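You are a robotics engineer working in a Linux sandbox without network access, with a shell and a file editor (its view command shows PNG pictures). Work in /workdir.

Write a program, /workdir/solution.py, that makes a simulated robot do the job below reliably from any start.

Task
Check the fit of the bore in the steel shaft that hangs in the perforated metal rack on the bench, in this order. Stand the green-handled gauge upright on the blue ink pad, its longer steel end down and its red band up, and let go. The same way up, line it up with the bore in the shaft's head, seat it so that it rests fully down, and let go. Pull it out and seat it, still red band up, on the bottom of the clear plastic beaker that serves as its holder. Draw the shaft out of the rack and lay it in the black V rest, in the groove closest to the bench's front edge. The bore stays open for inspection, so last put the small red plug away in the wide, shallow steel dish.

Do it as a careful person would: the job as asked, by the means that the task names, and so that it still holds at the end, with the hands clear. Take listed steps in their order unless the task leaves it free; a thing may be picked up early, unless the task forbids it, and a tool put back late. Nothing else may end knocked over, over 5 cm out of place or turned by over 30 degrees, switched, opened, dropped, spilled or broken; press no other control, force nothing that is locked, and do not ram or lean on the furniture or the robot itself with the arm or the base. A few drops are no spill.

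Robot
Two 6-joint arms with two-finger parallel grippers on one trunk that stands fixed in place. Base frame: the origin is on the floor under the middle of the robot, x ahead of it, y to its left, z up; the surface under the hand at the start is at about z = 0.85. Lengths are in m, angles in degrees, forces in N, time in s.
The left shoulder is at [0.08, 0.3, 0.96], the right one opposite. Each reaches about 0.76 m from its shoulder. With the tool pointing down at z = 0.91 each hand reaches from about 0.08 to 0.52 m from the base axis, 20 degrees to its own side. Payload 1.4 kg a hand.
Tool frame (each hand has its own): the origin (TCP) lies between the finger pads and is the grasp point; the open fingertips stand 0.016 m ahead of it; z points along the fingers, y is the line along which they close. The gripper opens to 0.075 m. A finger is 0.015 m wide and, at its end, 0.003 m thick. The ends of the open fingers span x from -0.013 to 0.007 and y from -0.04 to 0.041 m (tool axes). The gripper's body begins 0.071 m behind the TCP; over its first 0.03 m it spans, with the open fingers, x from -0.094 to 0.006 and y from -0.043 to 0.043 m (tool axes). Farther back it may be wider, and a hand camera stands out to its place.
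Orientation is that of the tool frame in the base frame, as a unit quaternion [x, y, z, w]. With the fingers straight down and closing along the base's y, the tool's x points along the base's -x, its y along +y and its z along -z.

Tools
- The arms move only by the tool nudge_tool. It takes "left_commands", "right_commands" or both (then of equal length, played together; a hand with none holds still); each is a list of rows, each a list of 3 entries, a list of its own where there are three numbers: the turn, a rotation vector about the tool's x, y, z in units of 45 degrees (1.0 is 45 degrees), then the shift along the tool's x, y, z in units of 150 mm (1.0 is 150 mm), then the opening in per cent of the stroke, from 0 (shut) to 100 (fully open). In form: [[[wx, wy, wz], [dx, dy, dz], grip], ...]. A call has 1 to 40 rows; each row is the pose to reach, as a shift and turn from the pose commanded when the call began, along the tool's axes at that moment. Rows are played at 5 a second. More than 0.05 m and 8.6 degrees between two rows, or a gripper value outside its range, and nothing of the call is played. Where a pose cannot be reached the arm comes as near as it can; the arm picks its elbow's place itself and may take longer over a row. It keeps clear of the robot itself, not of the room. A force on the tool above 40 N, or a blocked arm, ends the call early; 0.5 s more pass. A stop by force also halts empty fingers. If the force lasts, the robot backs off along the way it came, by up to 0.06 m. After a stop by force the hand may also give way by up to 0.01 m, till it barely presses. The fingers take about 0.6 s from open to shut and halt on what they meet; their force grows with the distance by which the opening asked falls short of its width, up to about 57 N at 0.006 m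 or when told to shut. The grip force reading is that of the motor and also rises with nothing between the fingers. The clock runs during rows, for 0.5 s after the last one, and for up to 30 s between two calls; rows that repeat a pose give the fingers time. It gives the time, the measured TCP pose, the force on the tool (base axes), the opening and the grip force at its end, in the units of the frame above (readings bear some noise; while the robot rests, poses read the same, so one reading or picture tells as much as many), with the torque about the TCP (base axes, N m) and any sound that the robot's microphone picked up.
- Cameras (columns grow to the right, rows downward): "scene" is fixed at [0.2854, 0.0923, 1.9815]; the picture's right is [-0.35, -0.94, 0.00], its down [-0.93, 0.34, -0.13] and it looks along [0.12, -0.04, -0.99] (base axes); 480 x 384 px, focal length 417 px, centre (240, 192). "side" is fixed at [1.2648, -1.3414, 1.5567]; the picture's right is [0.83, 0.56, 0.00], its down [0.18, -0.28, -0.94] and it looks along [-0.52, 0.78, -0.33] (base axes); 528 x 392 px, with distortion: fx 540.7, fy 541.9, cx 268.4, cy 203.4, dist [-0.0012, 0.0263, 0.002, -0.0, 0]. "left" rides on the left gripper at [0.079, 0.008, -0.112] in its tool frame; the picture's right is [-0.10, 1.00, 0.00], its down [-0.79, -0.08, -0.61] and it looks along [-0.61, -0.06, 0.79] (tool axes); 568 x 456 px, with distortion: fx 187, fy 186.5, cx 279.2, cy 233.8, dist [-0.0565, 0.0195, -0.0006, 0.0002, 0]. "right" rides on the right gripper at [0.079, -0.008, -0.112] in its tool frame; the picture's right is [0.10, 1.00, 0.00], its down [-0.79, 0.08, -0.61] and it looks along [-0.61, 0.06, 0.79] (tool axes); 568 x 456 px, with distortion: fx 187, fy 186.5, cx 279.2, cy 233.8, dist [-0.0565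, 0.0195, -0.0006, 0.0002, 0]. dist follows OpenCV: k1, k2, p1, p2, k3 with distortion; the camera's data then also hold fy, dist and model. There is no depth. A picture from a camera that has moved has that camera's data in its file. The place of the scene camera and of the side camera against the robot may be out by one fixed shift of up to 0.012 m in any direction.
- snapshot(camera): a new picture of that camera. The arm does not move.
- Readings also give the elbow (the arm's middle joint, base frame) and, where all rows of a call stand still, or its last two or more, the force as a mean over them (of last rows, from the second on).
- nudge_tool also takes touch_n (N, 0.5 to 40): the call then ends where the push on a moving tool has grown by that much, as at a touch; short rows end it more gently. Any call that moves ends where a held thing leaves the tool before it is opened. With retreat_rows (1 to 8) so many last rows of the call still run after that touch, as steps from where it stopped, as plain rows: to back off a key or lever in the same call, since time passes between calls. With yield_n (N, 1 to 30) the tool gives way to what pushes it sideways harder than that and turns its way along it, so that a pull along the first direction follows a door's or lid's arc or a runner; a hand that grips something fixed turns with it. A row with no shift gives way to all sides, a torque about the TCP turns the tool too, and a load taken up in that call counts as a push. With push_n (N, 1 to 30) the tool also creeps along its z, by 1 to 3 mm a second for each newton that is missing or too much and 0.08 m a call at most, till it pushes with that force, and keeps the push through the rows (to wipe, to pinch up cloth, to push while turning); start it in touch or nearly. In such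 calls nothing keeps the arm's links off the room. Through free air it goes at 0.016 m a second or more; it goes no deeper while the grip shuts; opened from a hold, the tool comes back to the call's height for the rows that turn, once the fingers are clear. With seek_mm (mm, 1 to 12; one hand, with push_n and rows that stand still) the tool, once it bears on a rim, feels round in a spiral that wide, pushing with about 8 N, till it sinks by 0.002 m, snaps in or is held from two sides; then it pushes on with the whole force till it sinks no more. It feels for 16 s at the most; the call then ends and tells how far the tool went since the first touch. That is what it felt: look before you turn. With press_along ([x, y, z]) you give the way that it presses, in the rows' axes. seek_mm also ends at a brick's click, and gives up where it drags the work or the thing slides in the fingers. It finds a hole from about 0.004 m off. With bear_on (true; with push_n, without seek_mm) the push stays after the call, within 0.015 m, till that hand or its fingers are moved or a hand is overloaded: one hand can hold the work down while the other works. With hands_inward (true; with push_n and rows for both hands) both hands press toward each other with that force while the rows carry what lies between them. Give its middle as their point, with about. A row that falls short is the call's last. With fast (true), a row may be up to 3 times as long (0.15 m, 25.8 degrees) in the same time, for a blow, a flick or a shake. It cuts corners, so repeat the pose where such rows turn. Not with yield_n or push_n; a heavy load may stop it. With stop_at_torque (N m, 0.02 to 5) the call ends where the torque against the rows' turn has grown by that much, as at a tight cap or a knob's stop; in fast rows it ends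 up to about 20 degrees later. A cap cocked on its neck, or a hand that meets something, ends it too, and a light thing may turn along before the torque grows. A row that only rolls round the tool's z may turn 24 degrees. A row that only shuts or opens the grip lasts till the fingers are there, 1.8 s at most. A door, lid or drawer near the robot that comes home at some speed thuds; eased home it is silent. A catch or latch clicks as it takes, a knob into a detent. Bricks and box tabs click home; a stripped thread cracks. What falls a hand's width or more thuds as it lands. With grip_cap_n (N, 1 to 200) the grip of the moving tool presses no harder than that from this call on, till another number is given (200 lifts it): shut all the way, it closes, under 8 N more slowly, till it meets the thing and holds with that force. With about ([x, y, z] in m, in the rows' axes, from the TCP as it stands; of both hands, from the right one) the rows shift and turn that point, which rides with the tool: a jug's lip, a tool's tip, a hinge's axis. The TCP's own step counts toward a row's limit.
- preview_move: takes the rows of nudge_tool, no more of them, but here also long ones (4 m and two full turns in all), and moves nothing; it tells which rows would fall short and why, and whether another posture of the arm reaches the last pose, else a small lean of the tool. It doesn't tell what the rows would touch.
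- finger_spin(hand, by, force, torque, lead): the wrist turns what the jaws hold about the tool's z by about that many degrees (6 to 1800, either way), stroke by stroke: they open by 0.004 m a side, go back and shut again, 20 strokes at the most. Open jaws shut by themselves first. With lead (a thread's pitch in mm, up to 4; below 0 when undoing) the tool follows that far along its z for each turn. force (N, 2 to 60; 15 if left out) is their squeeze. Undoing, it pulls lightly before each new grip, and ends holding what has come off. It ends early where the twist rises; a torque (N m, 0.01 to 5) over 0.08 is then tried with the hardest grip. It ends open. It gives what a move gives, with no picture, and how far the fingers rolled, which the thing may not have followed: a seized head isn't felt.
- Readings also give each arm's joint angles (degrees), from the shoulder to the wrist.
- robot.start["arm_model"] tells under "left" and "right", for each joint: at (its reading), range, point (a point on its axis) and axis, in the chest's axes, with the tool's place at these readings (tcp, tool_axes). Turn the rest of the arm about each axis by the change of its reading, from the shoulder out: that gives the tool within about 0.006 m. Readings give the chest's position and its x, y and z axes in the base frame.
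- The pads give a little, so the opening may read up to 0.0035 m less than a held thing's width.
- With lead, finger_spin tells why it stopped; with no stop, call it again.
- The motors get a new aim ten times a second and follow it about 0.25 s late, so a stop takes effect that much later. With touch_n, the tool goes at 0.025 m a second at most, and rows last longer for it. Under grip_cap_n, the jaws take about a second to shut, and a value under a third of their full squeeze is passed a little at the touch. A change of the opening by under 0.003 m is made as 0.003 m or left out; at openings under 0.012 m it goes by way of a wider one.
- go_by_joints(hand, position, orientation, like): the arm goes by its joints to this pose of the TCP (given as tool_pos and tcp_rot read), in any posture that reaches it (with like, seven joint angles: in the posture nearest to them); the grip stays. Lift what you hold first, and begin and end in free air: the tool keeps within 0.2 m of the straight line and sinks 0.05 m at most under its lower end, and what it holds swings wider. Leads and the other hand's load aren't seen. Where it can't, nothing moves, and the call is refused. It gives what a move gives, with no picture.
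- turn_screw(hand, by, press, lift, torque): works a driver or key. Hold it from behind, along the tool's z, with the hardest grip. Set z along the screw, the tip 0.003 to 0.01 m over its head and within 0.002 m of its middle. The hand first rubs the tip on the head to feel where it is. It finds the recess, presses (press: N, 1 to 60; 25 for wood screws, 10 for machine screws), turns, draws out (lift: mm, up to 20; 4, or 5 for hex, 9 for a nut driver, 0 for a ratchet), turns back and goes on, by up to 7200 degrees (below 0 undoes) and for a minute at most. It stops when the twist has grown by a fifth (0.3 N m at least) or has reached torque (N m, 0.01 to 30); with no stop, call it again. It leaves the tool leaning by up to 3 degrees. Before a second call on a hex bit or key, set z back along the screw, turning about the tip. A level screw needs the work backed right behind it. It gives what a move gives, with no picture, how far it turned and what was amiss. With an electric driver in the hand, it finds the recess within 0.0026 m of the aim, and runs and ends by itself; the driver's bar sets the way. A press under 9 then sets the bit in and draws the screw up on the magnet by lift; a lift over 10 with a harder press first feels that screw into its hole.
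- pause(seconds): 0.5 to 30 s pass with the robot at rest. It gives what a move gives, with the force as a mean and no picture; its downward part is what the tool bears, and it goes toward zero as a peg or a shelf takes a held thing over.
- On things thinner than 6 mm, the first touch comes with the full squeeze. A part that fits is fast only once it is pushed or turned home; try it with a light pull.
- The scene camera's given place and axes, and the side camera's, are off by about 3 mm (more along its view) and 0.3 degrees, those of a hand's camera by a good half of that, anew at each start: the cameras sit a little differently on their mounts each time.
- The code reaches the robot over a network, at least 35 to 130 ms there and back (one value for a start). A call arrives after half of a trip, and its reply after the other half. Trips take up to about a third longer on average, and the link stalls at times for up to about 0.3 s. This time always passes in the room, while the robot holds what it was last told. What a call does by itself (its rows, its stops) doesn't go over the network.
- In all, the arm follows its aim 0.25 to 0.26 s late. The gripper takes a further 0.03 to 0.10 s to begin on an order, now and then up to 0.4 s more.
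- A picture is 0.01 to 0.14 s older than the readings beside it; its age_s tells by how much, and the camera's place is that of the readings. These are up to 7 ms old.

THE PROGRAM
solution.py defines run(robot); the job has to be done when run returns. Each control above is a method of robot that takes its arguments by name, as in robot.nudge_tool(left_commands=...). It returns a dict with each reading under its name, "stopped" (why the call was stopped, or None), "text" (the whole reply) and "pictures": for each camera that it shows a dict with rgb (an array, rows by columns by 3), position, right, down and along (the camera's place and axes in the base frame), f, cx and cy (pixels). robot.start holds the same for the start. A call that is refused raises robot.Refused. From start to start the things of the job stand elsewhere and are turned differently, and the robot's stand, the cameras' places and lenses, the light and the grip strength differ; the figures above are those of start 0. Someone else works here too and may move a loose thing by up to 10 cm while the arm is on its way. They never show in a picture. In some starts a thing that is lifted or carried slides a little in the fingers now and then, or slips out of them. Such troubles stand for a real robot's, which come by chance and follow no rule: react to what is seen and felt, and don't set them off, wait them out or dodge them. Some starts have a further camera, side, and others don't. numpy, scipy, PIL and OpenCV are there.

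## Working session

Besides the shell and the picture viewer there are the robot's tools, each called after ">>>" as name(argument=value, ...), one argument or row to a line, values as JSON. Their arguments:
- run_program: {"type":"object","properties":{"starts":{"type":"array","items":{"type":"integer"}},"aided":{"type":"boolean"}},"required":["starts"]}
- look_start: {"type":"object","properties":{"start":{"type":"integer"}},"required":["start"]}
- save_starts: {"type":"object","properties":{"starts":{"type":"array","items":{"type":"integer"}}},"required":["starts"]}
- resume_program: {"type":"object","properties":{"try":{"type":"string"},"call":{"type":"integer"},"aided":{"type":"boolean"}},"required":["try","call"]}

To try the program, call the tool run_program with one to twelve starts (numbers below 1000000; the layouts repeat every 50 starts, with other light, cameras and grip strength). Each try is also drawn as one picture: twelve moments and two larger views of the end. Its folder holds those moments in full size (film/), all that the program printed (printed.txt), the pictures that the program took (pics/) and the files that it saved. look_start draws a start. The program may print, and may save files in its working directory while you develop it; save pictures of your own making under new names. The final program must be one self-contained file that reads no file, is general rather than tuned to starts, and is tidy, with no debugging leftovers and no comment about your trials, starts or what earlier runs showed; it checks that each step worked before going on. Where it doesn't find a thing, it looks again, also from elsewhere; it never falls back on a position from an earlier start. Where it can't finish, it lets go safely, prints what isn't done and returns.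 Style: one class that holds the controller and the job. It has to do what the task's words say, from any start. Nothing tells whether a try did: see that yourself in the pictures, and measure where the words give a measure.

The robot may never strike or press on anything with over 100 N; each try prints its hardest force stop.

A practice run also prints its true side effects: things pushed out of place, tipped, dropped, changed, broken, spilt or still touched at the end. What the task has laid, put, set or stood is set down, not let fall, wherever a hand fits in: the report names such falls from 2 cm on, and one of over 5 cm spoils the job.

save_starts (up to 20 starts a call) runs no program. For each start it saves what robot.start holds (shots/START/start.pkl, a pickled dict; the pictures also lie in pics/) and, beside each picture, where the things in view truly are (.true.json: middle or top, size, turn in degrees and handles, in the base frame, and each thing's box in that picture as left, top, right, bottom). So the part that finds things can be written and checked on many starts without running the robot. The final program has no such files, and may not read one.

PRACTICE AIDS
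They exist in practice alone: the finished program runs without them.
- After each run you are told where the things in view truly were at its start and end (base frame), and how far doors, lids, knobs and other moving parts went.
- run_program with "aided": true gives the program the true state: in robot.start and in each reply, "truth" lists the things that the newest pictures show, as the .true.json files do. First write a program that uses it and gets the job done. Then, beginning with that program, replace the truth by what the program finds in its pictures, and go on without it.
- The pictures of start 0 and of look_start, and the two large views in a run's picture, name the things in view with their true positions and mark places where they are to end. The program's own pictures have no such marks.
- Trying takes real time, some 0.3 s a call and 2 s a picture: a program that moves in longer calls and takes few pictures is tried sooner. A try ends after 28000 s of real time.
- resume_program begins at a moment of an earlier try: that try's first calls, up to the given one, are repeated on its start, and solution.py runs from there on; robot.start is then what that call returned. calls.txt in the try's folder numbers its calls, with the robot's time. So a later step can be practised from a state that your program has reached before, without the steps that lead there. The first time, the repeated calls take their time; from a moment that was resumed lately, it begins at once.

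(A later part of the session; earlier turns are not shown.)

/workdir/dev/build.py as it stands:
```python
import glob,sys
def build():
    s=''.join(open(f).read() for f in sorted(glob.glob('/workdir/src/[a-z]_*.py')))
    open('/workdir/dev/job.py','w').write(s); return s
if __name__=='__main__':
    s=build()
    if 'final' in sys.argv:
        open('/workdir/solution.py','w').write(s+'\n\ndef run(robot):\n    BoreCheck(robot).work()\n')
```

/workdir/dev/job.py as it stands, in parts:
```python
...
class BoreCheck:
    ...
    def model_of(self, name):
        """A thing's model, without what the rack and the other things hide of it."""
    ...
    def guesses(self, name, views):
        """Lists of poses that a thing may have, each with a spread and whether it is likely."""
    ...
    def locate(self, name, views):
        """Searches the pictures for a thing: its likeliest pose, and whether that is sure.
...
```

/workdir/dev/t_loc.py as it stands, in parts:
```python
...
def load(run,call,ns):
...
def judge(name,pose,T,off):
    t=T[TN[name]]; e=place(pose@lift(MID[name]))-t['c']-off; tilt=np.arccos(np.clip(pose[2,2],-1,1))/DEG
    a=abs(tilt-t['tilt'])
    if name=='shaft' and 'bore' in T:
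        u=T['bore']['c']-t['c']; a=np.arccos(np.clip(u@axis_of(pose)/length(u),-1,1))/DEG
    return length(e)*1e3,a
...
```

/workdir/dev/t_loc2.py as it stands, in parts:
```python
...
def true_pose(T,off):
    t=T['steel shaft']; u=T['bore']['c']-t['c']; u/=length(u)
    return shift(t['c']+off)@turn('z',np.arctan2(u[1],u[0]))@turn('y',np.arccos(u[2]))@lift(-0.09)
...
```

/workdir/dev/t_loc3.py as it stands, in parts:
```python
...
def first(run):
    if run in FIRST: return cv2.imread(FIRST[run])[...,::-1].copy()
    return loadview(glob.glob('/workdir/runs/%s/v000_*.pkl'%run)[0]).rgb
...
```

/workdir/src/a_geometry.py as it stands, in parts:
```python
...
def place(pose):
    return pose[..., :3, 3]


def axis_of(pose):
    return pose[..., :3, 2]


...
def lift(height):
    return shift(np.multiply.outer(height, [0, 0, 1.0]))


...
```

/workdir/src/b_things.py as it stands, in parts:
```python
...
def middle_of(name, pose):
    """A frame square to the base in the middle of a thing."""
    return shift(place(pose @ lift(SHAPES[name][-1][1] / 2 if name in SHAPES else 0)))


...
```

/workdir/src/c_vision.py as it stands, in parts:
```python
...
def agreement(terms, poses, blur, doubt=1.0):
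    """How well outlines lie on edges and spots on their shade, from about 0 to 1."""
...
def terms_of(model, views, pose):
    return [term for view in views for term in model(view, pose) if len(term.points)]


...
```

```bash
cd /workdir; cat src/e_survey.py
```

```text
    def wake(self):
        """Raises both hands and swings them aside."""
        self.move({hand: self.pace(hand, self.joints_for(
            hand, lift(np.linspace(0.01, 0.08, 8)) @ self.tool(hand)), 0.1) for hand in HANDS})
        for waypoint in ([0.36, 0.3, 1.1, 0], [0.28, 0.56, 1.15, 50 * DEG]):
            self.move({hand: self.pace(hand, [self.joints_for(hand, aim(
                np.multiply(waypoint[:3], [1, side, 1]), waypoint[3] * side, 45 * DEG))], 0.16)
                for hand, side in HANDS.items()})

    def fix_frame(self):
        """Finds the rack and calibrates the fixed camera on it."""
        view = self.look("scene")
        holes, _ = find_rack(view)
        pose, quality = sight_rack(view, holes, place(view.pose), SCENE_SPREAD)
        if quality < 0.2:
            raise Setback("the rack isn't seen")
        self.holes, self.scene_fix = holes, pose @ inverse(view.pose)
        self.edge, self.first_picture = holes[0, 0] - BENCH_FRONT, view.rgb

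    def tour(self, hand):
        """Shows a hand's camera the bench and the rack from several sides, new ones each time."""
        side, arm = HANDS[hand], self.arms[hand]
        foot = place(arm.foot)
        bearing = np.arctan2(*(self.holes[:6].mean(0) + [0.08, 0, 0] - foot)[1::-1])
        scatter = np.array([0, 0, 10, 12, 0, 0]) * bool(arm.sightings)
        views, arm.opening = [], STROKE
        for stop in CALIBRATION_STOPS:
            reach, height, swing, yaw, pitch, roll = stop + scatter * self.random.uniform(-1, 1, 6)
            swing = bearing + side * swing * DEG
            point = [foot[0] + reach * np.cos(swing), foot[1] + reach * np.sin(swing), height]
            pose = aim(point, swing + side * yaw * DEG, pitch * DEG, side * roll * DEG)
            joints = self.joints_for(hand, pose)
            if slack(joints) > 0 and self.clearance(hand, joints, STROKE, self.obstacles(),
                                                    other="laden") > 0.02:
                self.travel(hand, pose)
                self.move({hand: [arm.aim]})
                views.append(self.look(hand))
                self.sight(views[-1])
        self.park(hand)
        return views

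    # Finding things.

    def model_of(self, name):
        """A thing's model, without what the rack and the other things hide of it."""
        low, high = self.holes.min(0) - RACK_MARGIN, self.holes.max(0) + RACK_MARGIN
        screens = [box((*low[:2], 0), (*high[:2], RACK_SHELF))]
        for other, pose in self.things.items():
            if other not in (name, "pad", "rest"):
                screens += solids_of(other, pose)

        def model(view, pose):
            underside = RACK_TOP - 0.007 if view.pose[2, 3] < RACK_TOP else RACK_SHELF
            return thing_terms(name, view, pose, screens + [box((*low[:2], underside), high)])
        return model

    def track(self, name, views, spread, pivot=None, least=0.0):
        """Corrects a thing's pose within a spread of turns and shifts, and tells how well it fits.

        A fit that is uncertain, or no better than the least asked, changes nothing and gives 0.
        """
        pose = self.things[name]
        pivot = middle_of(name, pose) if pivot is None else pivot
        pose, quality = fit(self.model_of(name), views, pose, pivot,
                            np.multiply(spread, SPREAD_UNITS))
        if quality <= max(CERTAINTY[name], least):
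            return 0.0
        self.things[name] = pose
        return quality

    def target(self, kind):
        return site_at(kind, self.things[SEATS[kind].bearer] @ SEATS[kind].pose)

    def seats_for(self, name):
        return [kind for thing, kind, _ in STEPS
                if thing == name and SEATS[kind].bearer in self.things]

    def seat_of(self, name):
        """The kind of place where a thing rests, as its pose tells."""
        pose = self.things[name]
        for kind in self.seats_for(name):
            seat = self.target(kind).path[0]
            offset = place(pose) - place(seat)
            tilt = np.arccos(np.clip(axis_of(pose) @ axis_of(seat), -1, 1)) / DEG
            if np.less([length(offset[:2]), abs(offset[2]), tilt], SEATS[kind].room).all():
                return kind
        return "rack" if name == "shaft" and pose[2, 2] > 0.9 else "bench"

    def guesses(self, name, views):
        """Lists of poses that a thing may have, each with a spread and whether it is likely."""
        if name in self.things:
            yield [self.things[name]], resting_spread(name, self.things[name]), True
        if name == "shaft":
            poses, model = shift(self.holes - [0, 0, SHAPES[name][5][0]]), self.model_of(name)
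            merits = [agreement(terms_of(model, views, pose), pose[None], 1, 4.0)[0]
                      for pose in poses]
            yield poses[np.argsort(merits)[-2:]], (0, 0, 0, 1, 1, 0), True
            if self.seats.get(name, "rack") == "rack":
                return
        else:
            posture = POSTURES["gauge"][0] if name == "gauge" else np.eye(4)
            turning = 10 * (name in ("gauge", "pad"))
            yield scour(name, views, posture, BENCH), (0, 0, turning, 4, 4, 0), True
        for kind in self.seats_for(name):
            yield self.target(kind).path[:1], (10, 10, 0, 8, 8, 2) if kind == "beaker" else (
                4, 4, 0, 5, 5, 2), True
        for level, posture in itertools.product(LEVELS, POSTURES.get(name, ())):
            yield scour(name, views, posture, level, 3), (7, 7, 8, 6, 6, 7), False

    def locate(self, name, views):
        """Searches the pictures for a thing: its likeliest pose, and whether that is sure.

        For a thing that has been lost or missed, every guess is tried.
        """
        model, best, found, sure = self.model_of(name), 0.0, None, False
        for view in views:
            view.fields.clear()
        for poses, spread, likely in self.guesses(name, views):
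            for guess in poses:
                pose, quality = fit(model, views, guess, middle_of(name, guess),
                                    np.multiply(spread, SPREAD_UNITS))
                if quality > best + 0.02:
                    best, found, sure = quality, pose, likely and quality > 1.3 * CERTAINTY[name]
            if sure and self.seats.get(name) != "unknown":
                break
        return found, sure

    def survey(self):
        """Looks the bench over and finds the things; a step whose work is undone is open again."""
        if self.holes is None:
            self.fix_frame()
        views, doubts = [self.look("scene")], {}
        for hand, arm in self.arms.items():
            if not arm.load:
                views += self.tour(hand)
        loose = [name for name in CERTAINTY if not self.holder(name)]
        for name in loose:
            pose, sure = self.locate(name, views)
            if sure:
                self.things[name] = pose
            else:
                poses = [guess for guess in (self.things.get(name), pose) if guess is not None]
                doubts[name] = poses[::-1] if self.seats.get(name) == "unknown" else poses
        self.unseen = {name for name in doubts if not self.find_among(name, doubts[name])}
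        for name in set(loose) - self.unseen:
            if self.seat_of(name) != self.seats.get(name):
                self.done.discard(self.seats.get(name))
                self.seats[name] = self.seat_of(name)

    def find_among(self, name, poses):
        """Whether a closer look finds a thing at one of some poses; else the first one stands."""
        for pose in poses:
            self.things[name] = pose
            if self.look_closer(name, resting_spread(name, pose)):
                return True
            self.things[name] = poses[0]
        return False

    def anchor(self, view, name):
        """Corrects a view's pose so that it shows a thing just where that is known to be."""
        pose = self.things[name]
        if not self.track(name, [view], (0.1, 0.1, 0, 4, 4, 3), least=0.27):
            return False
        view.pose = pose @ inverse(self.things[name]) @ view.pose
        self.things[name] = pose
        return True

    def watch(self, hand, point, dips, along, floor=BENCH):
        """Pictures a point from above with an empty hand, best along a line; [] if it can't."""
        yaw, dip, far, roll, aside = combinations(
            np.arange(-150, 151, 10) * DEG, np.multiply(dips, DEG),
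            (0.12, 0.15, 0.2, 0.27, 0.35, 0.45), np.arange(-180, 1, 30) * DEG,
            (-32 * DEG, -18 * DEG))
        cameras = aim(point, yaw, dip, roll) @ lift(-far) @ turn("x", aside)
        poses = cameras @ inverse(self.arms[hand].mount)
        joints = self.joints_for(hand, poses)
        ends = place(lift([[0.0], [0.06]])) + point
        rays = ends + (place(cameras) - ends) * np.linspace(0.05 / far, 1, 8)[:, None, :, None]
        hidden = (apart(rays, *self.resting_balls(OTHER[hand])).min(0) < 0.012).mean(0)
        merit = (np.abs(axis_of(aim(point, yaw, 0)) @ along) / length(along) - 2 * far - hidden
                 + 0.03 * self.setbacks * self.random.random(len(far)))
        order = np.argsort(-merit)
        order = order[slack(joints[order]) > 4 * DEG]
        solids = self.obstacles() + [box((-2, -2, 0), (2, 2, floor))]
        room = self.clearance(hand, joints[order], self.gap(hand), solids, other="laden")
        if not (room > 0.035).any():
            return []
        self.travel(hand, poses[order[room > 0.035][0]])
        self.move({hand: [self.arms[hand].aim]})
        return [self.look(hand)]

    def look_closer(self, name, spread):
        """Whether an empty hand, the nearer one first, finds a thing where it should be."""
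        point = place(middle_of(name, self.things[name]))
        for hand in sorted(HANDS, key=lambda hand: -HANDS[hand] * point[1]):
            if not self.arms[hand].load:
                if not self.arms[OTHER[hand]].load:
                    self.park(OTHER[hand])
                views = self.watch(hand, point, (35, 50, 65), point - place(self.arms[hand].foot),
                                   BENCH + 0.13)
                self.park(hand)
                if views and self.track(name, views, spread):
                    return True
        return False

    def confirm(self, name, views, spread):
        """Finds a thing where it should be; if the views don't show it, a hand looks closer."""
        if not (self.track(name, views, spread) or self.look_closer(name, spread)):
            raise Setback(f"the {name} isn't where it should be")
```

```bash
cd /workdir; cat src/c_vision.py
```

```text
def new_view(picture):
    """A picture with its camera's pose (x right, y down, z along) and lens."""
    pose = shift(picture["position"])
    axes = np.array([picture["right"], picture["down"], picture["along"]], float).T
    pose[:3, :3] = Rotation.from_matrix(axes).as_matrix()
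    rgb = np.asarray(picture["rgb"], np.uint8)
    return Record(rgb=rgb, pose=pose, free=np.ones(rgb.shape[:2], np.uint8), fields={},
                  focal=np.array([picture["f"], picture.get("fy", picture["f"])]),
                  centre=np.array([picture["cx"], picture["cy"]]) - 0.5,
                  lens=np.array(picture.get("dist", np.zeros(5)), float))


def project(view, points):
    """The pixels of points; those that the lens can't show land far outside the picture."""
    local = ((points - place(view.pose)) @ view.pose[:3, :3]).astype(np.float32)
    depth = np.maximum(local[..., 2], 1e-3)
    x, y = np.clip(local[..., 0] / depth, -4, 4), np.clip(local[..., 1] / depth, -4, 4)
    if view.lens.any():
        k1, k2, p1, p2, k3 = view.lens.tolist()
        r2 = x * x + y * y
        grow = 1 + r2 * (k1 + r2 * (k2 + r2 * k3))
        x, y = (x * grow + 2 * p1 * x * y + p2 * (r2 + 2 * x * x),
                y * grow + 2 * p2 * x * y + p1 * (r2 + 2 * y * y))
    pixels = np.stack([x, y], -1) * view.focal + view.centre
    return np.where(local[..., 2:] > 0.01, np.clip(pixels, -9999, 9999), -9999).astype(np.float32)


def sample(image, pixels, method=cv2.INTER_LINEAR):
    """The image at pixels (m, n, 2); zero outside it."""
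    if not pixels.size:
        return np.zeros(pixels.shape[:2] + image.shape[2:])
    return cv2.remap(image, pixels.astype(np.float32), None, method)


def brightness(rgb):
    return np.log(cv2.GaussianBlur(rgb.astype(np.float32), (0, 0), 0.6) + 12)


def shade(view, kind):
    """How "red", "green", "blue", "dark" or "new" each pixel is, from 0 to 1, in any light."""
    image = brightness(view.rgb)
    if kind == "new":
        image -= brightness(view.first)
        return np.clip(np.abs(image - np.median(image, axis=(0, 1))).mean(2) / 0.2, 0, 1)
    if kind == "dark":
        grey = image.max(2)
        return np.clip((np.percentile(grey[::4, ::4], 75) - grey - 0.4) / 0.7, 0, 1)
    image -= np.median((image - image.mean(2, keepdims=True))[::4, ::4], axis=(0, 1))
    channel = ["red", "green", "blue"].index(kind)
    return np.clip((image[..., channel] - np.delete(image, channel, 2).mean(2)) / 0.5, 0, 1)


def field(view, kind):
    """A view's shade and edges of one kind: "all" edges, "faint" ones, or those of a shade."""
    kind = "all" if kind == "streak" else kind
    if kind not in view.fields:
        if kind in ("all", "faint"):
            image = np.log(view.rgb.astype(np.float32) + 25).mean(2)
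        else:
            image = shade(view, kind).astype(np.float32)
        floor = {"all": 0.012, "faint": 0.005}.get(kind, 0.08)
        smooth = cv2.GaussianBlur(image, (0, 0), 0.8)
        slope = np.dstack([cv2.Sobel(smooth, -1, 1, 0), cv2.Sobel(smooth, -1, 0, 1)]) / 8
        slope *= view.free[..., None]
        gx, gy = slope[..., 0], slope[..., 1]
        power = gx * gx + gy * gy
        weight = power / (cv2.dilate(power, np.ones((3, 3))) + 1e-12) / (power + floor ** 2)
        layers = np.dstack([(gx * gx - gy * gy) * weight, 2 * gx * gy * weight, image * view.free])
        view.fields[kind] = Record(slope=slope, floor=floor, layers={0: layers})
    return view.fields[kind]


def trace(term, poses):
    """A term's pixels, unit normals and weights, with its thing at each of the poses."""
    pixels = project(term.view, carry(poses, term.points))
    weights = term.weights * sample(term.view.free, pixels, cv2.INTER_NEAREST)
    if term.directions is None:
        return pixels, None, weights
    along = project(term.view, carry(poses, term.points + 0.001 * term.directions)) - pixels
    return pixels, along[..., ::-1] * [-1, 1] / (length(along)[..., None] + 1e-6), weights


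def agreement(terms, poses, blur, doubt=1.0):
    """How well outlines lie on edges and spots on their shade, from about 0 to 1."""
    if len(poses) > 5000:
        return np.concatenate([agreement(terms, part, blur, doubt)
                               for part in np.array_split(poses, 1 + len(poses) // 5000)])
    total, count, step = np.zeros(len(poses)), doubt, 2 if blur >= 2 else 1
    for term in terms:
        layers = field(term.view, term.kind).layers
        if blur not in layers:
            gain = np.sqrt(1 + np.array([1, 1, 0]) * blur * blur / 1.2, dtype=np.float32)
            layers[blur] = cv2.GaussianBlur(layers[0], (0, 0), blur)[::step, ::step] * gain
        pixels, normals, weights = trace(term, poses)
        seen = sample(layers[blur], pixels / step)
        if normals is None:
            match = seen[..., 2]
        else:
            nx, ny = normals[..., 0], normals[..., 1]
            match = seen[..., 0] * (nx * nx - ny * ny) + seen[..., 1] * 2 * nx * ny
        total, count = total + (match * weights).sum(-1), count + np.maximum(weights, 0).sum(-1)
    return total / count


def terms_of(model, views, pose):
    return [term for view in views for term in model(view, pose) if len(term.points)]


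def thinned(terms, count):
    """The same terms with about so many outline points in all."""
    step = 1 + sum(len(term.points) for term in terms) // count
    return [term if term.directions is None else Record(
        view=term.view, kind=term.kind, points=term.points[::step],
        directions=term.directions[::step], weights=term.weights[::step] * step) for term in terms]


def search(terms, moved, spread, blurs, seed):
    """The parameters, about zero within their spread, at which the terms agree best."""
    random, elite, crowd = np.random.default_rng(seed), 24, 500
    trials = spread * random.standard_normal((4 * crowd, len(spread)))
    trials[0] = 0
    doubt = 1 + sum(np.abs(term.weights).sum() for term in terms)
    for blur in np.repeat(blurs, 2):
        merit = (agreement(terms, moved(trials), blur, doubt)
                 - 0.0025 * ((trials / spread) ** 2).sum(1))
        best = trials[np.argsort(-merit)[:elite]]
        a, b, c, d = random.integers(0, elite, (4, crowd))
        trials = (best[np.minimum(a, b)] + 0.5 * (best[c] - best[d]) * random.random((crowd, 1))
                  + 0.15 * blur / blurs[0] * spread * random.standard_normal((crowd, len(spread)))
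                  * random.random((crowd, 1)))
        trials[:elite] = best
    return best[0]


def nearest_edges(edges, pixels, normals, reach):
    """For points of an outline: how far along the normal an edge lies, and how clear it is."""
    steps = np.arange(-reach, reach + 0.01, 0.5)
    slope = sample(edges.slope, pixels[:, None] + normals[:, None] * steps[:, None],
                   cv2.INTER_CUBIC)
    across = np.abs((slope * normals[:, None]).sum(-1))
    inner = across[:, 1:-1]
    peak = ((inner >= across[:, :-2]) & (inner > across[:, 2:])
            & (inner > 0.88 * length(slope)[:, 1:-1]))
    merit = peak * inner / (inner + 2 * edges.floor) * np.exp(-(steps[1:-1] / reach) ** 2)
    index = merit.argmax(1) + 1
    before, top, after = (across[np.arange(len(index)), index + k] for k in (-1, 0, 1))
    fine = 0.25 * np.clip((before - after) / np.minimum(before - 2 * top + after, -1e-9), -2, 2)
    return steps[index] + fine, (merit.max(1) > 0) * top ** 2 / (top ** 2 + edges.floor ** 2)


def refine(terms, moved, found, spread):
    """Draws the outlines onto the nearest edges; the six-sided green handle gets some leeway."""
    terms = [term for term in terms if term.directions is not None and term.kind != "streak"]
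    for reach in (4, 3, 2.5, 2, 2) if terms else ():
        rows, poses = [], moved(found + np.vstack([0 * spread, np.diag(spread / 100)]))
        for term in terms:
            pixels, normals, weights = trace(term, poses)
            slopes = 100 * ((pixels[1:] - pixels[0]) * normals[0]).sum(-1).T
            leeway = (term.kind == "green") * 0.001 * term.view.focal[0] / length(
                carry(poses[0], term.points) - place(term.view.pose)).mean()
            misses, clear = nearest_edges(field(term.view, term.kind), pixels[0], normals[0],
                                          reach + leeway)
            rows.append((slopes, misses, clear * weights[0] * (np.abs(slopes).max(1) < 200),
                         np.full(len(misses), 0.25 * reach + 2 * leeway)))
        slopes, misses, weights, scales = map(np.concatenate, zip(*rows))
        step = np.zeros(len(spread))
        for _ in range(4):
            trust = weights / (1 + ((misses - slopes @ step) / scales) ** 2)
            step = np.linalg.solve(slopes.T @ (slopes * trust[:, None]) + np.eye(len(spread)),
                                   slopes.T @ (trust * misses) - found / spread)
        found = found + step * spread
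    return found


def fit(model, views, guess, pivot, spread, blurs=(3, 2, 1), seed=0):
    """The pose near a guess at which a model fits the views best, and how well it fits there.

    The spread tells how far the thing may be turned about and shifted along the pivot's axes.
    """
    spread = np.maximum(spread, 1e-6)

    def moved(trials):
        return pivot @ twist(trials) @ inverse(pivot) @ guess

    found = search(thinned(terms_of(model, views, guess), 300), moved, spread, blurs, seed)
    pose = moved(refine(terms_of(model, views, moved(found)), moved, found, spread))
    return pose, agreement(terms_of(model, views, pose), pose[None], 1, 4.0)[0]


def circles(rings, count):
    """Points and tangents on level circles, each given by its height and radius."""
    angle, (height, radius) = np.arange(count) * 2 * np.pi / count, np.transpose(rings)[..., None]
    cos, sin = np.cos(angle) + 0 * radius, np.sin(angle) + 0 * radius
    return (np.stack([radius * cos, radius * sin, height + 0 * cos], -1).reshape(-1, 3),
            np.stack([-sin, cos, 0 * cos], -1).reshape(-1, 3) * np.repeat(radius, count)[:, None]
            * 2 * np.pi / count)


def strokes(lines, step):
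    """Points and steps along straight lines, given as pairs of ends."""
    points, steps = [np.zeros((0, 3))], [np.zeros((0, 3))]
    for first, last in np.reshape(lines, (-1, 2, 3)):
        count = max(1, int(round(length(last - first) / step)))
        points.append(first + np.outer((np.arange(count) + 0.5) / count, last - first))
        steps.append(np.tile((last - first) / count, (count, 1)))
    return np.vstack(points), np.vstack(steps)


def rectangle(half_x, half_y, height):
    corners = np.array([(1, 1, 1), (-1, 1, 1), (-1, -1, 1), (1, -1, 1)]) * [half_x, half_y, height]
    return np.stack([corners, np.roll(corners, -1, 0)], 1)


def flanks(sections, eye, sides=(1, -1), step=0.003):
    """Lines along round sections as seen from a point; sides 1 and -1 bound them."""
    lines = []
    for bottom, top, lower, upper in sections:
        share = (lower + (upper - lower) * (eye[2] - bottom) / (top - bottom)) / length(eye[:2])
        for side in sides if abs(share) < 1 else ():
            spin = turn("z", np.arctan2(eye[1], eye[0]) + side * np.arccos(share))
            lines.append(carry(spin, np.array([(lower, 0, bottom), (upper, 0, top)])))
    return strokes(lines, step)


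def contour(sections, eye):
    """The rims and flanks of round sections, as seen from a point in their frame."""
    rings = [ring for bottom, top, lower, upper in sections
             for ring in ((bottom, lower), (top, upper))]
    count = 16 + int(800 * max(radius for _, radius in rings))
    return [np.vstack(part) for part in zip(circles(rings, count), flanks(sections, eye))]


def blocked(view, points, solids, way=1):
    """Whether the line of sight passes through solids before points (way 1) or behind (-1)."""
    rays = place(view.pose) - points
    shares = np.minimum(np.geomspace(0.001, 0.3, 30) / length(rays)[:, None], 1)
    along = points[:, None] + way * rays[:, None] * shares[..., None]
    return distance_to(solids, along).min(1) < -0.0003


def term_of(view, pose, kind, points, steps, weights, screens, backdrops=()):
    """What a view can show of an outline (with steps along it) or of spots (steps None).

    Points behind the screens or before the backdrops are left out, and an outline counts by
    its length in the picture.
    """
    points = np.asarray(points, float)
    placed = carry(pose, points)
    pixels = project(view, placed)
    weights = weights * np.ones(len(points))
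    if steps is not None:
        weights *= np.minimum(length(project(view, carry(pose, points + steps)) - pixels) / 4, 1.5)
    shown = sample(view.free, pixels[None], cv2.INTER_NEAREST)[0] > 0
    shown[shown] = ~(blocked(view, placed[shown], screens)
                     | blocked(view, placed[shown], backdrops, -1))
    return Record(view=view, kind=kind, points=points[shown], weights=weights[shown],
                  directions=None if steps is None else (steps / length(steps)[:, None])[shown])


def rack_model(holes):
    """The rims of the rack's holes, the slots in its shelf, and its front edges."""
    low, high = holes.min(0) - RACK_MARGIN, holes.max(0) + RACK_MARGIN
    rim, round_steps = circles([(0, HOLE_RADIUS)], 24)
    slot, square_steps = strokes(rectangle(SLOT_HALF, SLOT_HALF, RACK_SHELF - RACK_TOP), 0.006)
    front, front_steps = strokes([[(low[0], y, z - 0.003) for y in (low[1], high[1])]
                                  for z in (RACK_TOP, RACK_SHELF)], 0.01)
    points = np.vstack([(holes[:, None] + np.vstack([rim, slot])).reshape(-1, 3), front])
    steps = np.vstack([np.tile(np.vstack([round_steps, square_steps]), (len(holes), 1)),
                       front_steps])

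    def model(view, pose):
        rays = place(view.pose) - points
        crossing = points + rays * (RACK_TOP - points[:, 2:]) / np.maximum(rays[:, 2:], 1e-3)
        covered = ((crossing > low - 0.003) & (crossing < high + 0.003))[:, :2].all(1)
        shown = np.where(points[:, 2] < RACK_TOP - 0.01, ~covered, rays[:, 2] > 0.015)
        steep = np.minimum(1, 4 * np.abs(rays[:, 2]) / length(rays))
        return [term_of(view, pose, "all", points[shown], steps[shown], steep[shown], [])]
    return model


def thing_terms(name, view, pose, screens):
    """What a view shows of a thing, apart from what the screens hide.

    The shiny shaft shows streaks along its length, which dim the edges of its steps.
    """
    eye = place(inverse(pose) @ view.pose)
    own = solids_of(name, pose) if len(SHAPES.get(name, ())) > 1 else []
    steel = [own[index] for index in OUTLINES[name]["all"]] if name == "gauge" else []
    terms = []
    for kind, spots in SPOTS.get(name, {}).items():
        points, weights = np.array(spots)[:, :3], np.array(spots)[:, 3]
        sizes = np.minimum(0.003 * view.focal[0] / length(points - eye), 3)
        terms.append(term_of(view, pose, kind, points, None, weights * sizes, screens + steel))
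    if name == "pad":
        outline = strokes(rectangle(PAD_SIZE[0] / 2, PAD_SIZE[1] / 2, PAD_TOP), 0.005)
        return terms + [term_of(view, pose, "blue", *outline, 1, screens)]
    if name == "rest":
        return terms + [term_of(view, pose, "dark", *strokes(rest_lines(eye), 0.006), 1, screens)]
    for kind, chosen in OUTLINES[name].items():
        backdrops = [own[index] for index in chosen] if kind in ("red", "green") else []
        points, steps = contour([SHAPES[name][index] for index in chosen], eye)
        dim = (name == "shaft") * (steps[:, 2] == 0) * (np.abs(points[:, 2] - 0.088) < 0.087)
        terms.append(term_of(view, pose, kind, points, steps, 1 - 0.75 * dim, screens + own,
                             backdrops))
    if name == "shaft":
        streaks = flanks(SHAPES[name][:4], eye, np.linspace(-0.56, 0.56, 5), 0.005)
        terms.append(term_of(view, pose, "streak", *streaks, 0.5, screens + own))
        points, steps = circles(BORE_MOUTH, 32)
        shown = ((points[:, :2] @ eye[:2] > 0) == (np.arange(64) >= 32)) & (eye[2] > points[:, 2])
        terms.append(term_of(view, pose, "dark", points[shown], steps[shown], 1.5, screens))
    return terms


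def rest_lines(eye):
    """The outline of the V rest's two rows of blocks: the near foot and the far grooves."""
    lines = []
    for y, height in REST_ROWS:
        near = np.sign(eye[1] - y) * BLOCK_THICKNESS / 2
        lines.append([(-0.029, y + near, 0.004), (2 * GROOVE_PITCH + 0.029, y + near, 0.004)])
        for x, side in zip(*combinations(np.arange(3) * GROOVE_PITCH, (-1, 1))):
            lines.append([(x, y - near, height - GROOVE_DEPTH),
                          (x + side * GROOVE_DEPTH, y - near, height)])
    return lines


def find_rack(view):
    """The middles of the rack's holes as the fixed camera sees them, and how clear they are."""
    step = 0.0025
    xs, ys = np.arange(0.4, 1.25, step), np.arange(-0.6, 0.7, step)
    centres = np.c_[(*combinations(xs, ys), np.full(len(xs) * len(ys), RACK_TOP))]
    rim, steps = circles([(0, HOLE_RADIUS)], 12)
    term = Record(view=view, kind="all", points=rim, directions=steps * 100, weights=1.0)
    shown = sample(view.free, project(view, centres.reshape(len(xs), -1, 3)), cv2.INTER_NEAREST)
    merit = (agreement([term], shift(centres), 0.8, 2.0).reshape(len(xs), -1) - 0.15) * shown
    grid = np.c_[tuple(combinations(*map(range, RACK_GRID)))] * HOLE_PITCH
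    cells = np.rint(grid / step).astype(int)
    rows, columns = merit.shape - cells.max(0)
    total = sum(merit[i:i + rows, j:j + columns] for i, j in cells)
    i, j = np.unravel_index(total.argmax(), total.shape)
    return np.c_[grid + [xs[i], ys[j]], np.full(len(grid), RACK_TOP)], total.max()


def sight_rack(view, holes, pivot, spread):
    """The camera's pose at which the rack fits a view, and how well it fits."""
    model, blurs = rack_model(holes), (5, 3, 2, 1, 0.6)
    motion, _ = max((fit(model, [view], np.eye(4), shift(pivot), spread, blurs, seed)
                     for seed in range(4)), key=lambda found: found[1])
    pose = inverse(motion) @ view.pose
    moved = Record(**{**vars(view), "pose": pose})
    motion, quality = fit(model, [moved], np.eye(4), shift(pivot), spread / 2)
    return inverse(motion) @ pose, quality


def resting(x, y, yaw, posture, level=BENCH):
    """The poses of a thing that rests in a posture with its middle over x, y."""
    return shift(np.stack(np.broadcast_arrays(x, y, level), -1)) @ turn("z", yaw) @ posture


def scour(name, views, posture, level, count=4):
    """The poses at which a thing most likely rests in a posture on a level.

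    The shaft has no colour to go by, so it is sought where the fixed camera's picture is new.
    """
    lying = abs(posture[2, 2]) < 0.5
    step, yaws = (0.01, np.arange(0, 360, 20) * DEG) if lying or name == "pad" else (0.005, [0])
    x, y, yaw = combinations(*(np.arange(low, high, step) for low, high in WORK_AREA.T), yaws)
    poses, merit = resting(x, y, yaw, posture, level), 0.0
    views, shades = (views[:1], SHAFT_SPOTS) if name == "shaft" else (views, SPOTS.get(name, {}))
    terms = [Record(kind=kind, points=np.array(spots)[:, :3], directions=None,
                    weights=np.array(spots)[:, 3]) for kind, spots in shades.items()]
    if name not in SPOTS:
        points, steps = contour(SHAPES[name], place(inverse(posture) @ shift([0, 1e-3, 1])))
        chosen = np.abs(steps @ posture[2, :3]) < 0.5 * length(steps)
        chosen = np.flatnonzero(chosen)[::chosen.sum() // 40]
        terms.append(Record(kind=next(iter(OUTLINES[name])), points=points[chosen], weights=1.0,
                            directions=(steps / length(steps)[:, None])[chosen]))
    for view in views:
        shown = [Record(view=view, **vars(term)) for term in terms]
        merit += np.maximum(agreement(shown, poses, 1, 4.0), 0) ** 2
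    found = []
    for _ in range(count):
        best = merit.argmax()
        found.append(poses[best])
        alike = np.cos(yaw - yaw[best]) > 0 if name == "shaft" else True
        merit[alike & (np.hypot(x - x[best], y - y[best]) < 0.02)] = 0
    return found
```

```bash
cd /workdir; cat src/b_things.py; cat dev/t_loc.py
```

```text
# The bench and the rack; the bench's front edge is measured from the first row of holes.
BENCH, RACK_SHELF, RACK_TOP, BENCH_FRONT = 0.85, 0.8803, 0.990, 0.34
RACK_GRID, HOLE_PITCH, RACK_MARGIN = (4, 6), (0.084, 0.0794), np.array([0.0557, 0.0596, 0.0])
HOLE_RADIUS, SLOT_HALF = 0.02175, 0.0136

# Round things, section by section: (bottom, top, radius at the bottom, radius at the top).
SHAPES = {
    "gauge": [(0.0, 0.0015, 0.012, 0.0137), (0.0015, 0.029, 0.0137, 0.0137),
              (0.029, 0.041, 0.0055, 0.0055), (0.041, 0.114, 0.0094, 0.0094),
              (0.114, 0.1232, 0.0065, 0.0065), (0.1232, 0.137, 0.0137, 0.0137)],
    "shaft": [(0.0, 0.027, 0.0075, 0.0075), (0.028, 0.049, 0.0122, 0.0122),
              (0.047, 0.086, 0.009, 0.009), (0.084, 0.126, 0.0157, 0.0157),
              (0.1245, 0.132, 0.0197, 0.0197), (0.132, 0.137, 0.0235, 0.0235),
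              (0.137, 0.177, 0.0215, 0.0215), (0.177, 0.1795, 0.0215, 0.0195)],
    "plug": [(0.0, 0.017, 0.013, 0.013), (0.017, 0.020, 0.017, 0.017),
             (0.020, 0.034, 0.006, 0.006)],
    "beaker": [(0.001, 0.084, 0.027, 0.032)],
    "dish": [(0.0, 0.040, 0.066, 0.0725)],
}

# How things can rest on a level surface, about the point under their middle.
POSTURES = {"gauge": [lift(0.0137) @ turn("y", -90 * DEG) @ lift(-0.0685),
                      turn("y", 180 * DEG) @ lift(-0.137), np.eye(4)],
            "shaft": [lift(0.0188) @ turn("y", -83.7 * DEG) @ lift(-0.09)],
            "plug": [lift(0.0166) @ turn("y", -77 * DEG) @ lift(-0.017), np.eye(4)]}
BORE_MOUTH = [(0.177, 0.014), (0.1795, 0.016)]
PAD_SIZE, PAD_TOP = (0.106, 0.067), 0.014

# The V rest, from the middle of its front groove: each row's y, and its height over the bench.
REST_ROWS, BLOCK_THICKNESS = ((0.054, 0.043), (-0.063, 0.030)), 0.022
GROOVE_PITCH, GROOVE_DEPTH = 0.06, 0.022

# How things look: which sections have which kind of edges, and spots (x, y, z, weight) that
# have a shade or, with a weight below zero, lack it.
OUTLINES = {"gauge": {"green": [3], "all": [0, 1, 2, 5]}, "shaft": {"all": range(8)},
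            "plug": {"red": range(3)}, "beaker": {"faint": [0]}, "dish": {"all": [0]}}
SPOTS = {
    "gauge": {"green": [(0, 0, z, 2) for z in (0.05, 0.064, 0.078, 0.092, 0.106)],
              "red": [(0, 0, 0.1185, 4)]},
    "plug": {"red": [(x, y, 0.016, 2) for x in (-0.007, 0.007) for y in (-0.007, 0.007)]},
    "pad": {"blue": [(x, y, PAD_TOP, 2) for x in (-0.038, 0, 0.038) for y in (-0.02, 0.02)]
            + [(x, y, PAD_TOP, -2) for x, y in ((0.07, 0), (-0.07, 0), (0, 0.05), (0, -0.05))]},
    "rest": {"dark": [(x, y, z, w) for x in np.arange(-0.015, 0.14, 0.03) for y, z, w in
                      [(y, height / 2, 2) for y, height in REST_ROWS] + [(-0.004, 0.004, -1)]]},
}
SHAFT_SPOTS = {"new": [(0, 0, z, 2) for z in np.arange(0.008, 0.18, 0.015)]
               + [(0, y, z, 2) for y in (-0.014, 0.014) for z in (0.14, 0.17)]}

# Where things may be held: the place along the axis, the width there, and a cost.
HOLDS = {"gauge": [(0.055, 0.018, 0.3), (0.07, 0.018, 0.0), (0.085, 0.018, 0.0),
                   (0.1, 0.018, 0.3), (0.1305, 0.0274, 0.6)],
         "shaft": [(0.096, 0.032, 0.4), (0.103, 0.032, 0.2), (0.11, 0.032, 0.0),
                   (0.157, 0.043, 0.5), (0.164, 0.043, 0.7)],
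         "plug": [(0.0185, 0.034, 0.0), (0.029, 0.012, 1.5)]}
BACK_OFF = 0.055

# What it costs to stop so far short of a hold (more for a heavy thing, which may then swing in
# the fingers), and the steps of lean and spin between grips.
SHORT_GRIPS = {-0.004: 0.0, 0.0: 0.1, 0.004: 0.35, 0.008: 1.1, 0.011: 5.0}
GRIP_STEPS = {"gauge": (10, 7.5), "shaft": (10, 7.5), "plug": (4, 2.5)}

# The gauge's way into the bore: its foot's place toward the robot and over the mouth, its lean.
BORE_ENTRY = [(-0.004, 0.008, 7), (-0.004, 0.0, 7), (-0.0035, -0.0005, 7), (0.003, -0.001, 7),
              (0.002, -0.002, 0)]

# What things weigh in newtons, and where along their axis.
WEIGHTS = {"gauge": (2.6, 0.06), "shaft": (9.0, 0.117), "plug": (0.0, 0.015)}

# How well a thing's model has to fit for the thing to count as seen.
CERTAINTY = {"pad": 0.35, "beaker": 0.27, "dish": 0.3, "rest": 0.3, "shaft": 0.19, "gauge": 0.3,
             "plug": 0.4}

# Where things are sought: the corners of the area, and the levels on which they may have landed.
WORK_AREA = np.array([(0.3, -0.65), (0.85, 0.55)])
LEVELS = BENCH + 0.004, BENCH + 0.022, RACK_TOP

# How far a thing may have moved in the fingers, in degrees and millimetres by the tool's axes.
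SLID, LEANED, TURNED = (0, 0, 0, 5, 3, 4), (1, 2, 1, 5, 3, 4), (2, 12, 2, 12, 5, 10)

# Where things rest: what bears them, their pose on it, how far they may be off that (across, in
# height, in tilt), how far they rise to come clear, and how much wider the fingers open there.
SEATS = {
    "bench": Record(bearer=None, rise=0.04, spare=0.034),
    "pad": Record(bearer="pad", pose=lift(PAD_TOP), room=(0.022, 0.012, 16), rise=0.03, spare=0.04),
    "bore": Record(bearer="shaft", pose=lift(0.141), room=(0.01, 0.008, 16), rise=0.052,
                   spare=0.04),
    "beaker": Record(bearer="beaker", pose=lift(0.004), room=(0.022, 0.012, 28), rise=0.096,
                     spare=0.04),
    "rest": Record(bearer="rest", pose=shift([0, 0.094, 0.0385]) @ turn("x", np.pi / 2),
                   room=(0.02, 0.009, 16), rise=0.045, spare=0.016),
    "dish": Record(bearer="dish", pose=lift(0.014), room=(0.06, 0.04, 181), rise=0.045,
                   spare=0.02),
}
STEPS = [("gauge", "pad", "stand the gauge on the ink pad"),
         ("gauge", "bore", "seat the gauge in the shaft's bore"),
         ("gauge", "beaker", "seat the gauge in the beaker"),
         ("shaft", "rest", "lay the shaft in the V rest's front groove"),
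         ("plug", "dish", "put the plug in the dish")]
ROUNDS = 12


def middle_of(name, pose):
    """A frame square to the base in the middle of a thing."""
    return shift(place(pose @ lift(SHAPES[name][-1][1] / 2 if name in SHAPES else 0)))


def resting_spread(name, pose):
    """How far a resting thing may be off its known pose, in degrees and millimetres."""
    lying = abs(pose[2, 2]) < 0.5
    return 0, 0, 3 * (lying or name == "pad"), 4, 4, 1 * lying


def solids_of(name, pose):
    """The obstacles that stand for a thing."""
    if name == "pad":
        tin = box((-0.056, -0.037, 0), (0.056, 0.037, PAD_TOP + 0.002))
        tin.inward = tin.inward @ inverse(pose)
        return [tin]
    if name == "rest":
        low, high = place(pose) - [0.03, 0.011, 0], place(pose) + [0.15, 0.011, 0]
        return [box(low + [-0.004, -0.09, 0], high + [0, 0.07, 0.004])] + [
            box(low + [0, y, 0], high + [0, y, height]) for y, height in REST_ROWS]
    return [tube(pose, max(radii), bottom, top, min(radii) - 0.003 if len(SHAPES[name]) == 1
                 else None) for bottom, top, *radii in SHAPES[name]]


def balls_of(name, pose):
    """Balls (x, y, z, radius) that cover a thing."""
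    balls = np.array([(0, 0, z, radius + 0.002) for bottom, top, radius, _ in SHAPES[name]
                      for z in np.linspace(bottom, top, 3 + int((top - bottom) / 0.02))[1:-1]])
    return np.c_[carry(pose, balls[:, :3]), balls[:, 3]]


def grips_of(name):
    """Tool poses in a thing's frame at which the fingers meet just the section that they hold."""
    leans = np.arange(-30, 211, GRIP_STEPS[name][0]) * DEG
    index, lean, short = combinations(range(len(HOLDS[name])), leans, list(SHORT_GRIPS))
    height, width, cost = np.array(HOLDS[name])[index].T
    poses = (lift(height) @ aim([0, 0, 0], 0, lean) @ shift([0.003, 0, 0]) @ lift(-short))
    good = np.ones(len(poses), bool)
    for bottom, top, radius, _ in SHAPES[name]:
        across, along = combinations(np.linspace(-1, 1, 7), np.linspace(bottom, top, 12))
        chord = np.sqrt(np.maximum(radius ** 2 - width ** 2 / 4, 0))
        points = np.stack(np.broadcast_arrays(np.outer(chord, across), 0, along), -1)
        x, _, z = np.moveaxis(carry(inverse(poses), points), -1, 0)
        on_finger = (z < 0.019) & (x < 0.01) & (x > np.minimum(z, 0) - 0.018)
        good &= ~(on_finger.any(1) & (radius > width / 2 + 0.0015))
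    cost = cost + np.array([SHORT_GRIPS[key] for key in short]) * max(WEIGHTS[name][0] / 3, 1)
    return Record(poses=poses[good], width=width[good], cost=cost[good], height=height[good],
                  lean=lean[good], held=np.zeros(good.sum(), bool))


def site_at(kind, pose, cost=0.0):
    """A place where a thing rests, with the thing's poses on the way out."""
    seat = SEATS[kind]
    return Record(kind=kind, bearer=seat.bearer, spare=seat.spare, cost=cost,
                  path=lift(np.linspace(0, seat.rise, 3)) @ pose)


def stance_of(hand, site, grips, stances, index):
    """One out of a list of the ways in which a hand can serve a site."""
    number = stances.number[index]
    return Record(hand=hand, site=site, hold=stances.holds[index], gap=stances.gap[index],
                  width=grips.width[number], lean=grips.lean[number])


def rack_sites(pose, shoulder):
    """Ways to draw the shaft from the rack: up, then leaning more or less toward a shoulder."""
    hole = np.r_[place(pose)[:2], RACK_TOP]
    toward = shift(hole) @ turn("z", np.arctan2(*(shoulder - hole)[1::-1]))
    rises, shares = np.array([0, 0.03, 0.06, 0.09, 0.12, 0.148]), np.array([0, 0, 0.5, 1, 1, 1])
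    return [Record(kind="rack", bearer=None, spare=0.04, cost=(lean / 20) ** 2,
                   path=toward @ turn("y", shares * lean * DEG) @ lift(rises) @ inverse(toward)
                   @ pose) for lean in (0, 10, 18, 26)]
from show import *
import glob,re,os,__main__
class Refused(Exception): pass
__main__.Refused=Refused
def surveys(run):
    L=open('/workdir/runs/%s/log.txt'%run,errors='ignore').read().split('\n'); out=[]; call=0
    for i,l in enumerate(L):
        if '> survey' in l:
            ns=[]; call=0
            for x in L[i+1:]:
                if ' locate ' in x or '> recover' in x: break
                m=re.search(r'#(\d+) look (\d+)',x)
                if m: ns.append(int(m.group(2))); call=call or int(m.group(1))
            if ns: out.append((call,ns))
    return out
def load(run,call,ns):
    d='/workdir/runs/%s/'%run
    V=[loadview(glob.glob(d+'v%03d_*.pkl'%n)[0]) for n in ns]; V=[v for v in V if v.holes is not None]
    class R: start=V[0].read; Refused=KeyError
    J=BoreCheck(R); J.holes=V[0].holes; J.edge=J.holes[0,0]-BENCH_FRONT; J.things=V[0].things
    ms=[f for f in sorted(glob.glob(d+'s*_recover.pkl')) if int(os.path.basename(f)[1:4])<call]
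    J.seats=pickle.load(open(ms[-1],'rb'))[0]['seats']
    T=V[-1].T; g=T.get('black V rest front groove_top'); off=np.r_[(J.holes[2]-g['c']-[0.04,0.332,0])[:2],0] if g else np.zeros(3)
    return J,V,T,off
def judge(name,pose,T,off):
    t=T[TN[name]]; e=place(pose@lift(MID[name]))-t['c']-off; tilt=np.arccos(np.clip(pose[2,2],-1,1))/DEG
    a=abs(tilt-t['tilt'])
    if name=='shaft' and 'bore' in T:
        u=T['bore']['c']-t['c']; a=np.arccos(np.clip(u@axis_of(pose)/length(u),-1,1))/DEG
    return length(e)*1e3,a
def cases(runs):
    for run in runs:
        for call,ns in surveys(run)[(0 if os.path.exists('/workdir/runs/%s/resumed'%run) else 1):]: yield run,call,ns
if __name__=='__main__':
    C=[]
    for r in sorted(glob.glob('/workdir/runs/0[3-9]*_start*')):
        run=os.path.basename(r)
        if run[:3]<sys.argv[1] or not os.path.exists(r+'/log.txt'): continue
        for _,call,ns in cases([run]):
            v=loadview(glob.glob(r+'/v%03d_*.pkl'%ns[-1])[0]); held=[l.name for l in v.loads.values() if l]
            for name in('gauge','shaft','plug'):
                t=v.T.get(TN[name])
                if t is None or name in held: continue
                z=t['c'][2]; tl=t['tilt']
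                usual={'gauge':tl<5 and min(abs(z-0.922),abs(z-0.932),abs(z-1.067))<0.003,'shaft':(tl<3 and abs(z-.948)<.003) or (abs(tl-90)<2 and abs(z-.888)<.002),'plug':tl<5}[name]
                if not usual: C.append((run,call,ns,name)); print(run,call,len(ns),name,t['c'],tl)
    pickle.dump(C,open('/workdir/v/loc_cases.pkl','wb'))
```

```bash
cd /workdir/dev; export OMP_NUM_THREADS=1; python build.py; cat t_loc3.py; ls ../runs/045_start90 | head -50; ls ../runs/043_start97 | head -30; cat drive_shaft.py
```

```text
from t_loc import *
FIRST={'045_start90':'/workdir/runs/041_start90/pics/007_scene.png'}
def first(run):
    if run in FIRST: return cv2.imread(FIRST[run])[...,::-1].copy()
    return loadview(glob.glob('/workdir/runs/%s/v000_*.pkl'%run)[0]).rgb
if __name__=='__main__':
  C=pickle.load(open('/workdir/v/loc_cases.pkl','rb'))
  for run,call,ns,name in eval('C'+sys.argv[1]):
    J,V,T,off=load(run,call,ns); J.seats[name]='unknown'
    if not hasattr(V[0],'first'): V[0].first=first(run)
    if run in FIRST:
        J.things.pop('shaft',None); J.things.pop('gauge',None)
        for n in ('pad','beaker','dish','rest'):
            if n not in J.things: J.things[n]=J.locate(n,V)[0]
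    QS.clear(); t=time.time(); p,sure=J.locate(name,V); J.things[name]=p
    print(run,call,name,sure,np.round(judge(name,p,T,off)),J.seat_of(name),np.sort(QS)[::-1][:5].round(2),'%.0fs'%(time.time()-t),flush=True)
calls.txt
data.pkl
film
film.png
log.txt
pics
printed.txt
resumed
s003_recover.pkl
s046_bring.pkl
s046_recover.pkl
s095_bring.pkl
s095_take.pkl
s098_recover.pkl
solution.py
t009_dish.pkl
t010_rest.pkl
t011_shaft.pkl
t012_gauge.pkl
t022_rest.pkl
t023_shaft.pkl
t024_shaft.pkl
t025_gauge.pkl
t026_gauge.pkl
t027_gauge.pkl
v000_scene.pkl
v001_scene.pkl
v002_left.pkl
v003_left.pkl
v004_left.pkl
v005_left.pkl
v006_right.pkl
v007_right.pkl
v008_right.pkl
v009_left.pkl
v010_right.pkl
v011_right.pkl
v012_left.pkl
v013_scene.pkl
v014_left.pkl
v015_left.pkl
v016_left.pkl
v017_left.pkl
v018_right.pkl
v019_right.pkl
v020_right.pkl
v021_right.pkl
v022_right.pkl
v023_right.pkl
v024_right.pkl
calls.txt
film
film.png
my_right.png
pics
printed.txt
solution.py
import sys,os; sys.path.insert(0,'/workdir/dev')
from dbg import *
import traceback
def run(robot):
    job.ROUNDS=2
    J=Dbg(robot); J.done={'pad','bore','beaker'}; J.seats={'shaft':None,'gauge':'beaker'}
    try: J.work()
    except Exception: print(traceback.format_exc())
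    print('END real %.0f'%(time.time()-J.t0))
```

```bash
cd /workdir/dev; export OMP_NUM_THREADS=1; cat > t_loc4.py <<'E'
from t_loc3 import *
from t_loc2 import true_pose
C=pickle.load(open('/workdir/v/loc_cases.pkl','rb'))
run,call,ns,name=C[-1]; print(run,call,ns)
J,V,T,off=load(run,call,ns); J.seats[name]='unknown'; V[0].first=first(run)
J.things.pop('shaft',None); J.things.pop('gauge',None)
for n in ('pad','beaker','dish','rest'):
    if n not in J.things: J.things[n]=J.locate(n,V)[0]
model=J.model_of('shaft'); P=true_pose(T,off)
print('true',mm(place(P@lift(.09))).round(),axis_of(P).round(2))
p,q=fit(model,V,P,middle_of('shaft',P),np.multiply((3,3,3,3,3,3),SPREAD_UNITS)); print('true',q,judge('shaft',p,T,off),[round(agreement(terms_of(model,[v],p),p[None],1,4.)[0],2) for v in V])
for poses,spread,likely in J.guesses('shaft',V):
    for g in poses:
        p,q=fit(model,V,g,middle_of('shaft',g),np.multiply(spread,SPREAD_UNITS)); print(mm(place(g@lift(.09))).round(),axis_of(g).round(2),np.round(judge('shaft',g,T,off)),'%.2f'%q,np.round(judge('shaft',p,T,off)))
E
python t_loc4.py
```

```text
045_start90 49 [13, 14, 15, 16, 17, 18, 19, 20, 21]
true [ 662. -262.  895.] [ 0.32 -0.93 -0.2 ]
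true 0.27713099071149344 (np.float64(1.806530577553332), np.float64(0.9591376491011727)) [np.float64(0.27), np.float64(0.0), np.float64(0.29), np.float64(0.16), np.float64(0.08), np.float64(0.29), np.float64(0.0), np.float64(0.27), np.float64(0.29)]
[786. 106. 948.] [0. 0. 1.] [392. 101.] 0.13 [392. 101.]
[954. 264. 948.] [0. 0. 1.] [605. 101.] 0.14 [605. 101.]
[ 662. -301.  888.] [-0. -1.  0.] [40. 22.] 0.19 [30. 22.]
[520. -10. 873.] [-0.99  0.    0.11] [290. 110.] 0.03 [289. 130.]
[470. -20. 873.] [ 0.99 -0.    0.11] [309.  73.] 0.01 [298.  73.]
[ 660. -280.  873.] [ 0.17 -0.98  0.11] [29. 20.] 0.18 [18.  3.]
[520. -10. 891.] [-0.99  0.    0.11] [289. 110.] 0.03 [292. 129.]
[470. -20. 891.] [ 0.99 -0.    0.11] [308.  73.] 0.02 [305.  71.]
[500. -10. 891.] [-0.99  0.    0.11] [299. 110.] 0.03 [295. 124.]
[ 500.   10. 1009.] [-0.99  0.    0.11] [336. 110.] 0.07 [330. 111.]
[ 620. -220. 1009.] [-0.17  0.98  0.11] [128. 170.] 0.07 [132. 171.]
[ 620. -210. 1009.] [ 0.17 -0.98  0.11] [132.  20.] 0.10 [136.  23.]
```

```bash
cd /workdir/dev; export OMP_NUM_THREADS=1; cat >> t_loc4.py <<'E'
print('polish')
R=[]
for poses,spread,likely in J.guesses('shaft',V):
    for g in poses:
        R.append(fit(model,V,g,middle_of('shaft',g),np.multiply(spread,SPREAD_UNITS)))
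R.sort(key=lambda r:-r[1])
for p,q in R[:3]:
    print('start %.2f'%q,np.round(judge('shaft',p,T,off)))
    for k in range(4):
        p2,q2=fit(model,V,p,p@lift(0.09),np.multiply((6,6,0,5,5,12),SPREAD_UNITS),seed=k+1)
        print('   %.2f'%q2,np.round(judge('shaft',p2,T,off)))
        if q2>q: p,q=p2,q2
E
python t_loc4.py | sed -n '/polish/,$p'; grep -n "SPREAD_UNITS =" -B2 -A3 ../src/*.py
```

```text
polish
start 0.19 [30. 22.]
   0.21 [11. 14.]
   0.26 [4. 2.]
   0.28 [2. 1.]
   0.28 [2. 1.]
start 0.18 [18.  3.]
   0.20 [25.  2.]
   0.23 [13.  2.]
   0.26 [5. 3.]
   0.25 [4. 2.]
start 0.14 [605. 101.]
   0.26 [599.  97.]
   0.39 [601.  95.]
   0.40 [603.  96.]
   0.32 [608.  95.]
../src/a_geometry.py-36-                     [0.15 * DEG] * 3, [0.0015] * 3]
../src/a_geometry.py-37-SCENE_SPREAD = np.r_[[0.3 * DEG] * 3, [0.006] * 3]
../src/a_geometry.py:38:SPREAD_UNITS = np.r_[[DEG] * 3, [0.001] * 3]
../src/a_geometry.py-39-SIGHTING_SPREAD = np.r_[[0.25 * DEG] * 3, [0.001] * 3]
../src/a_geometry.py-40-
../src/a_geometry.py-41-# Where a hand stops to calibrate: reach, height, then swing, yaw, pitch and roll in degrees.
```

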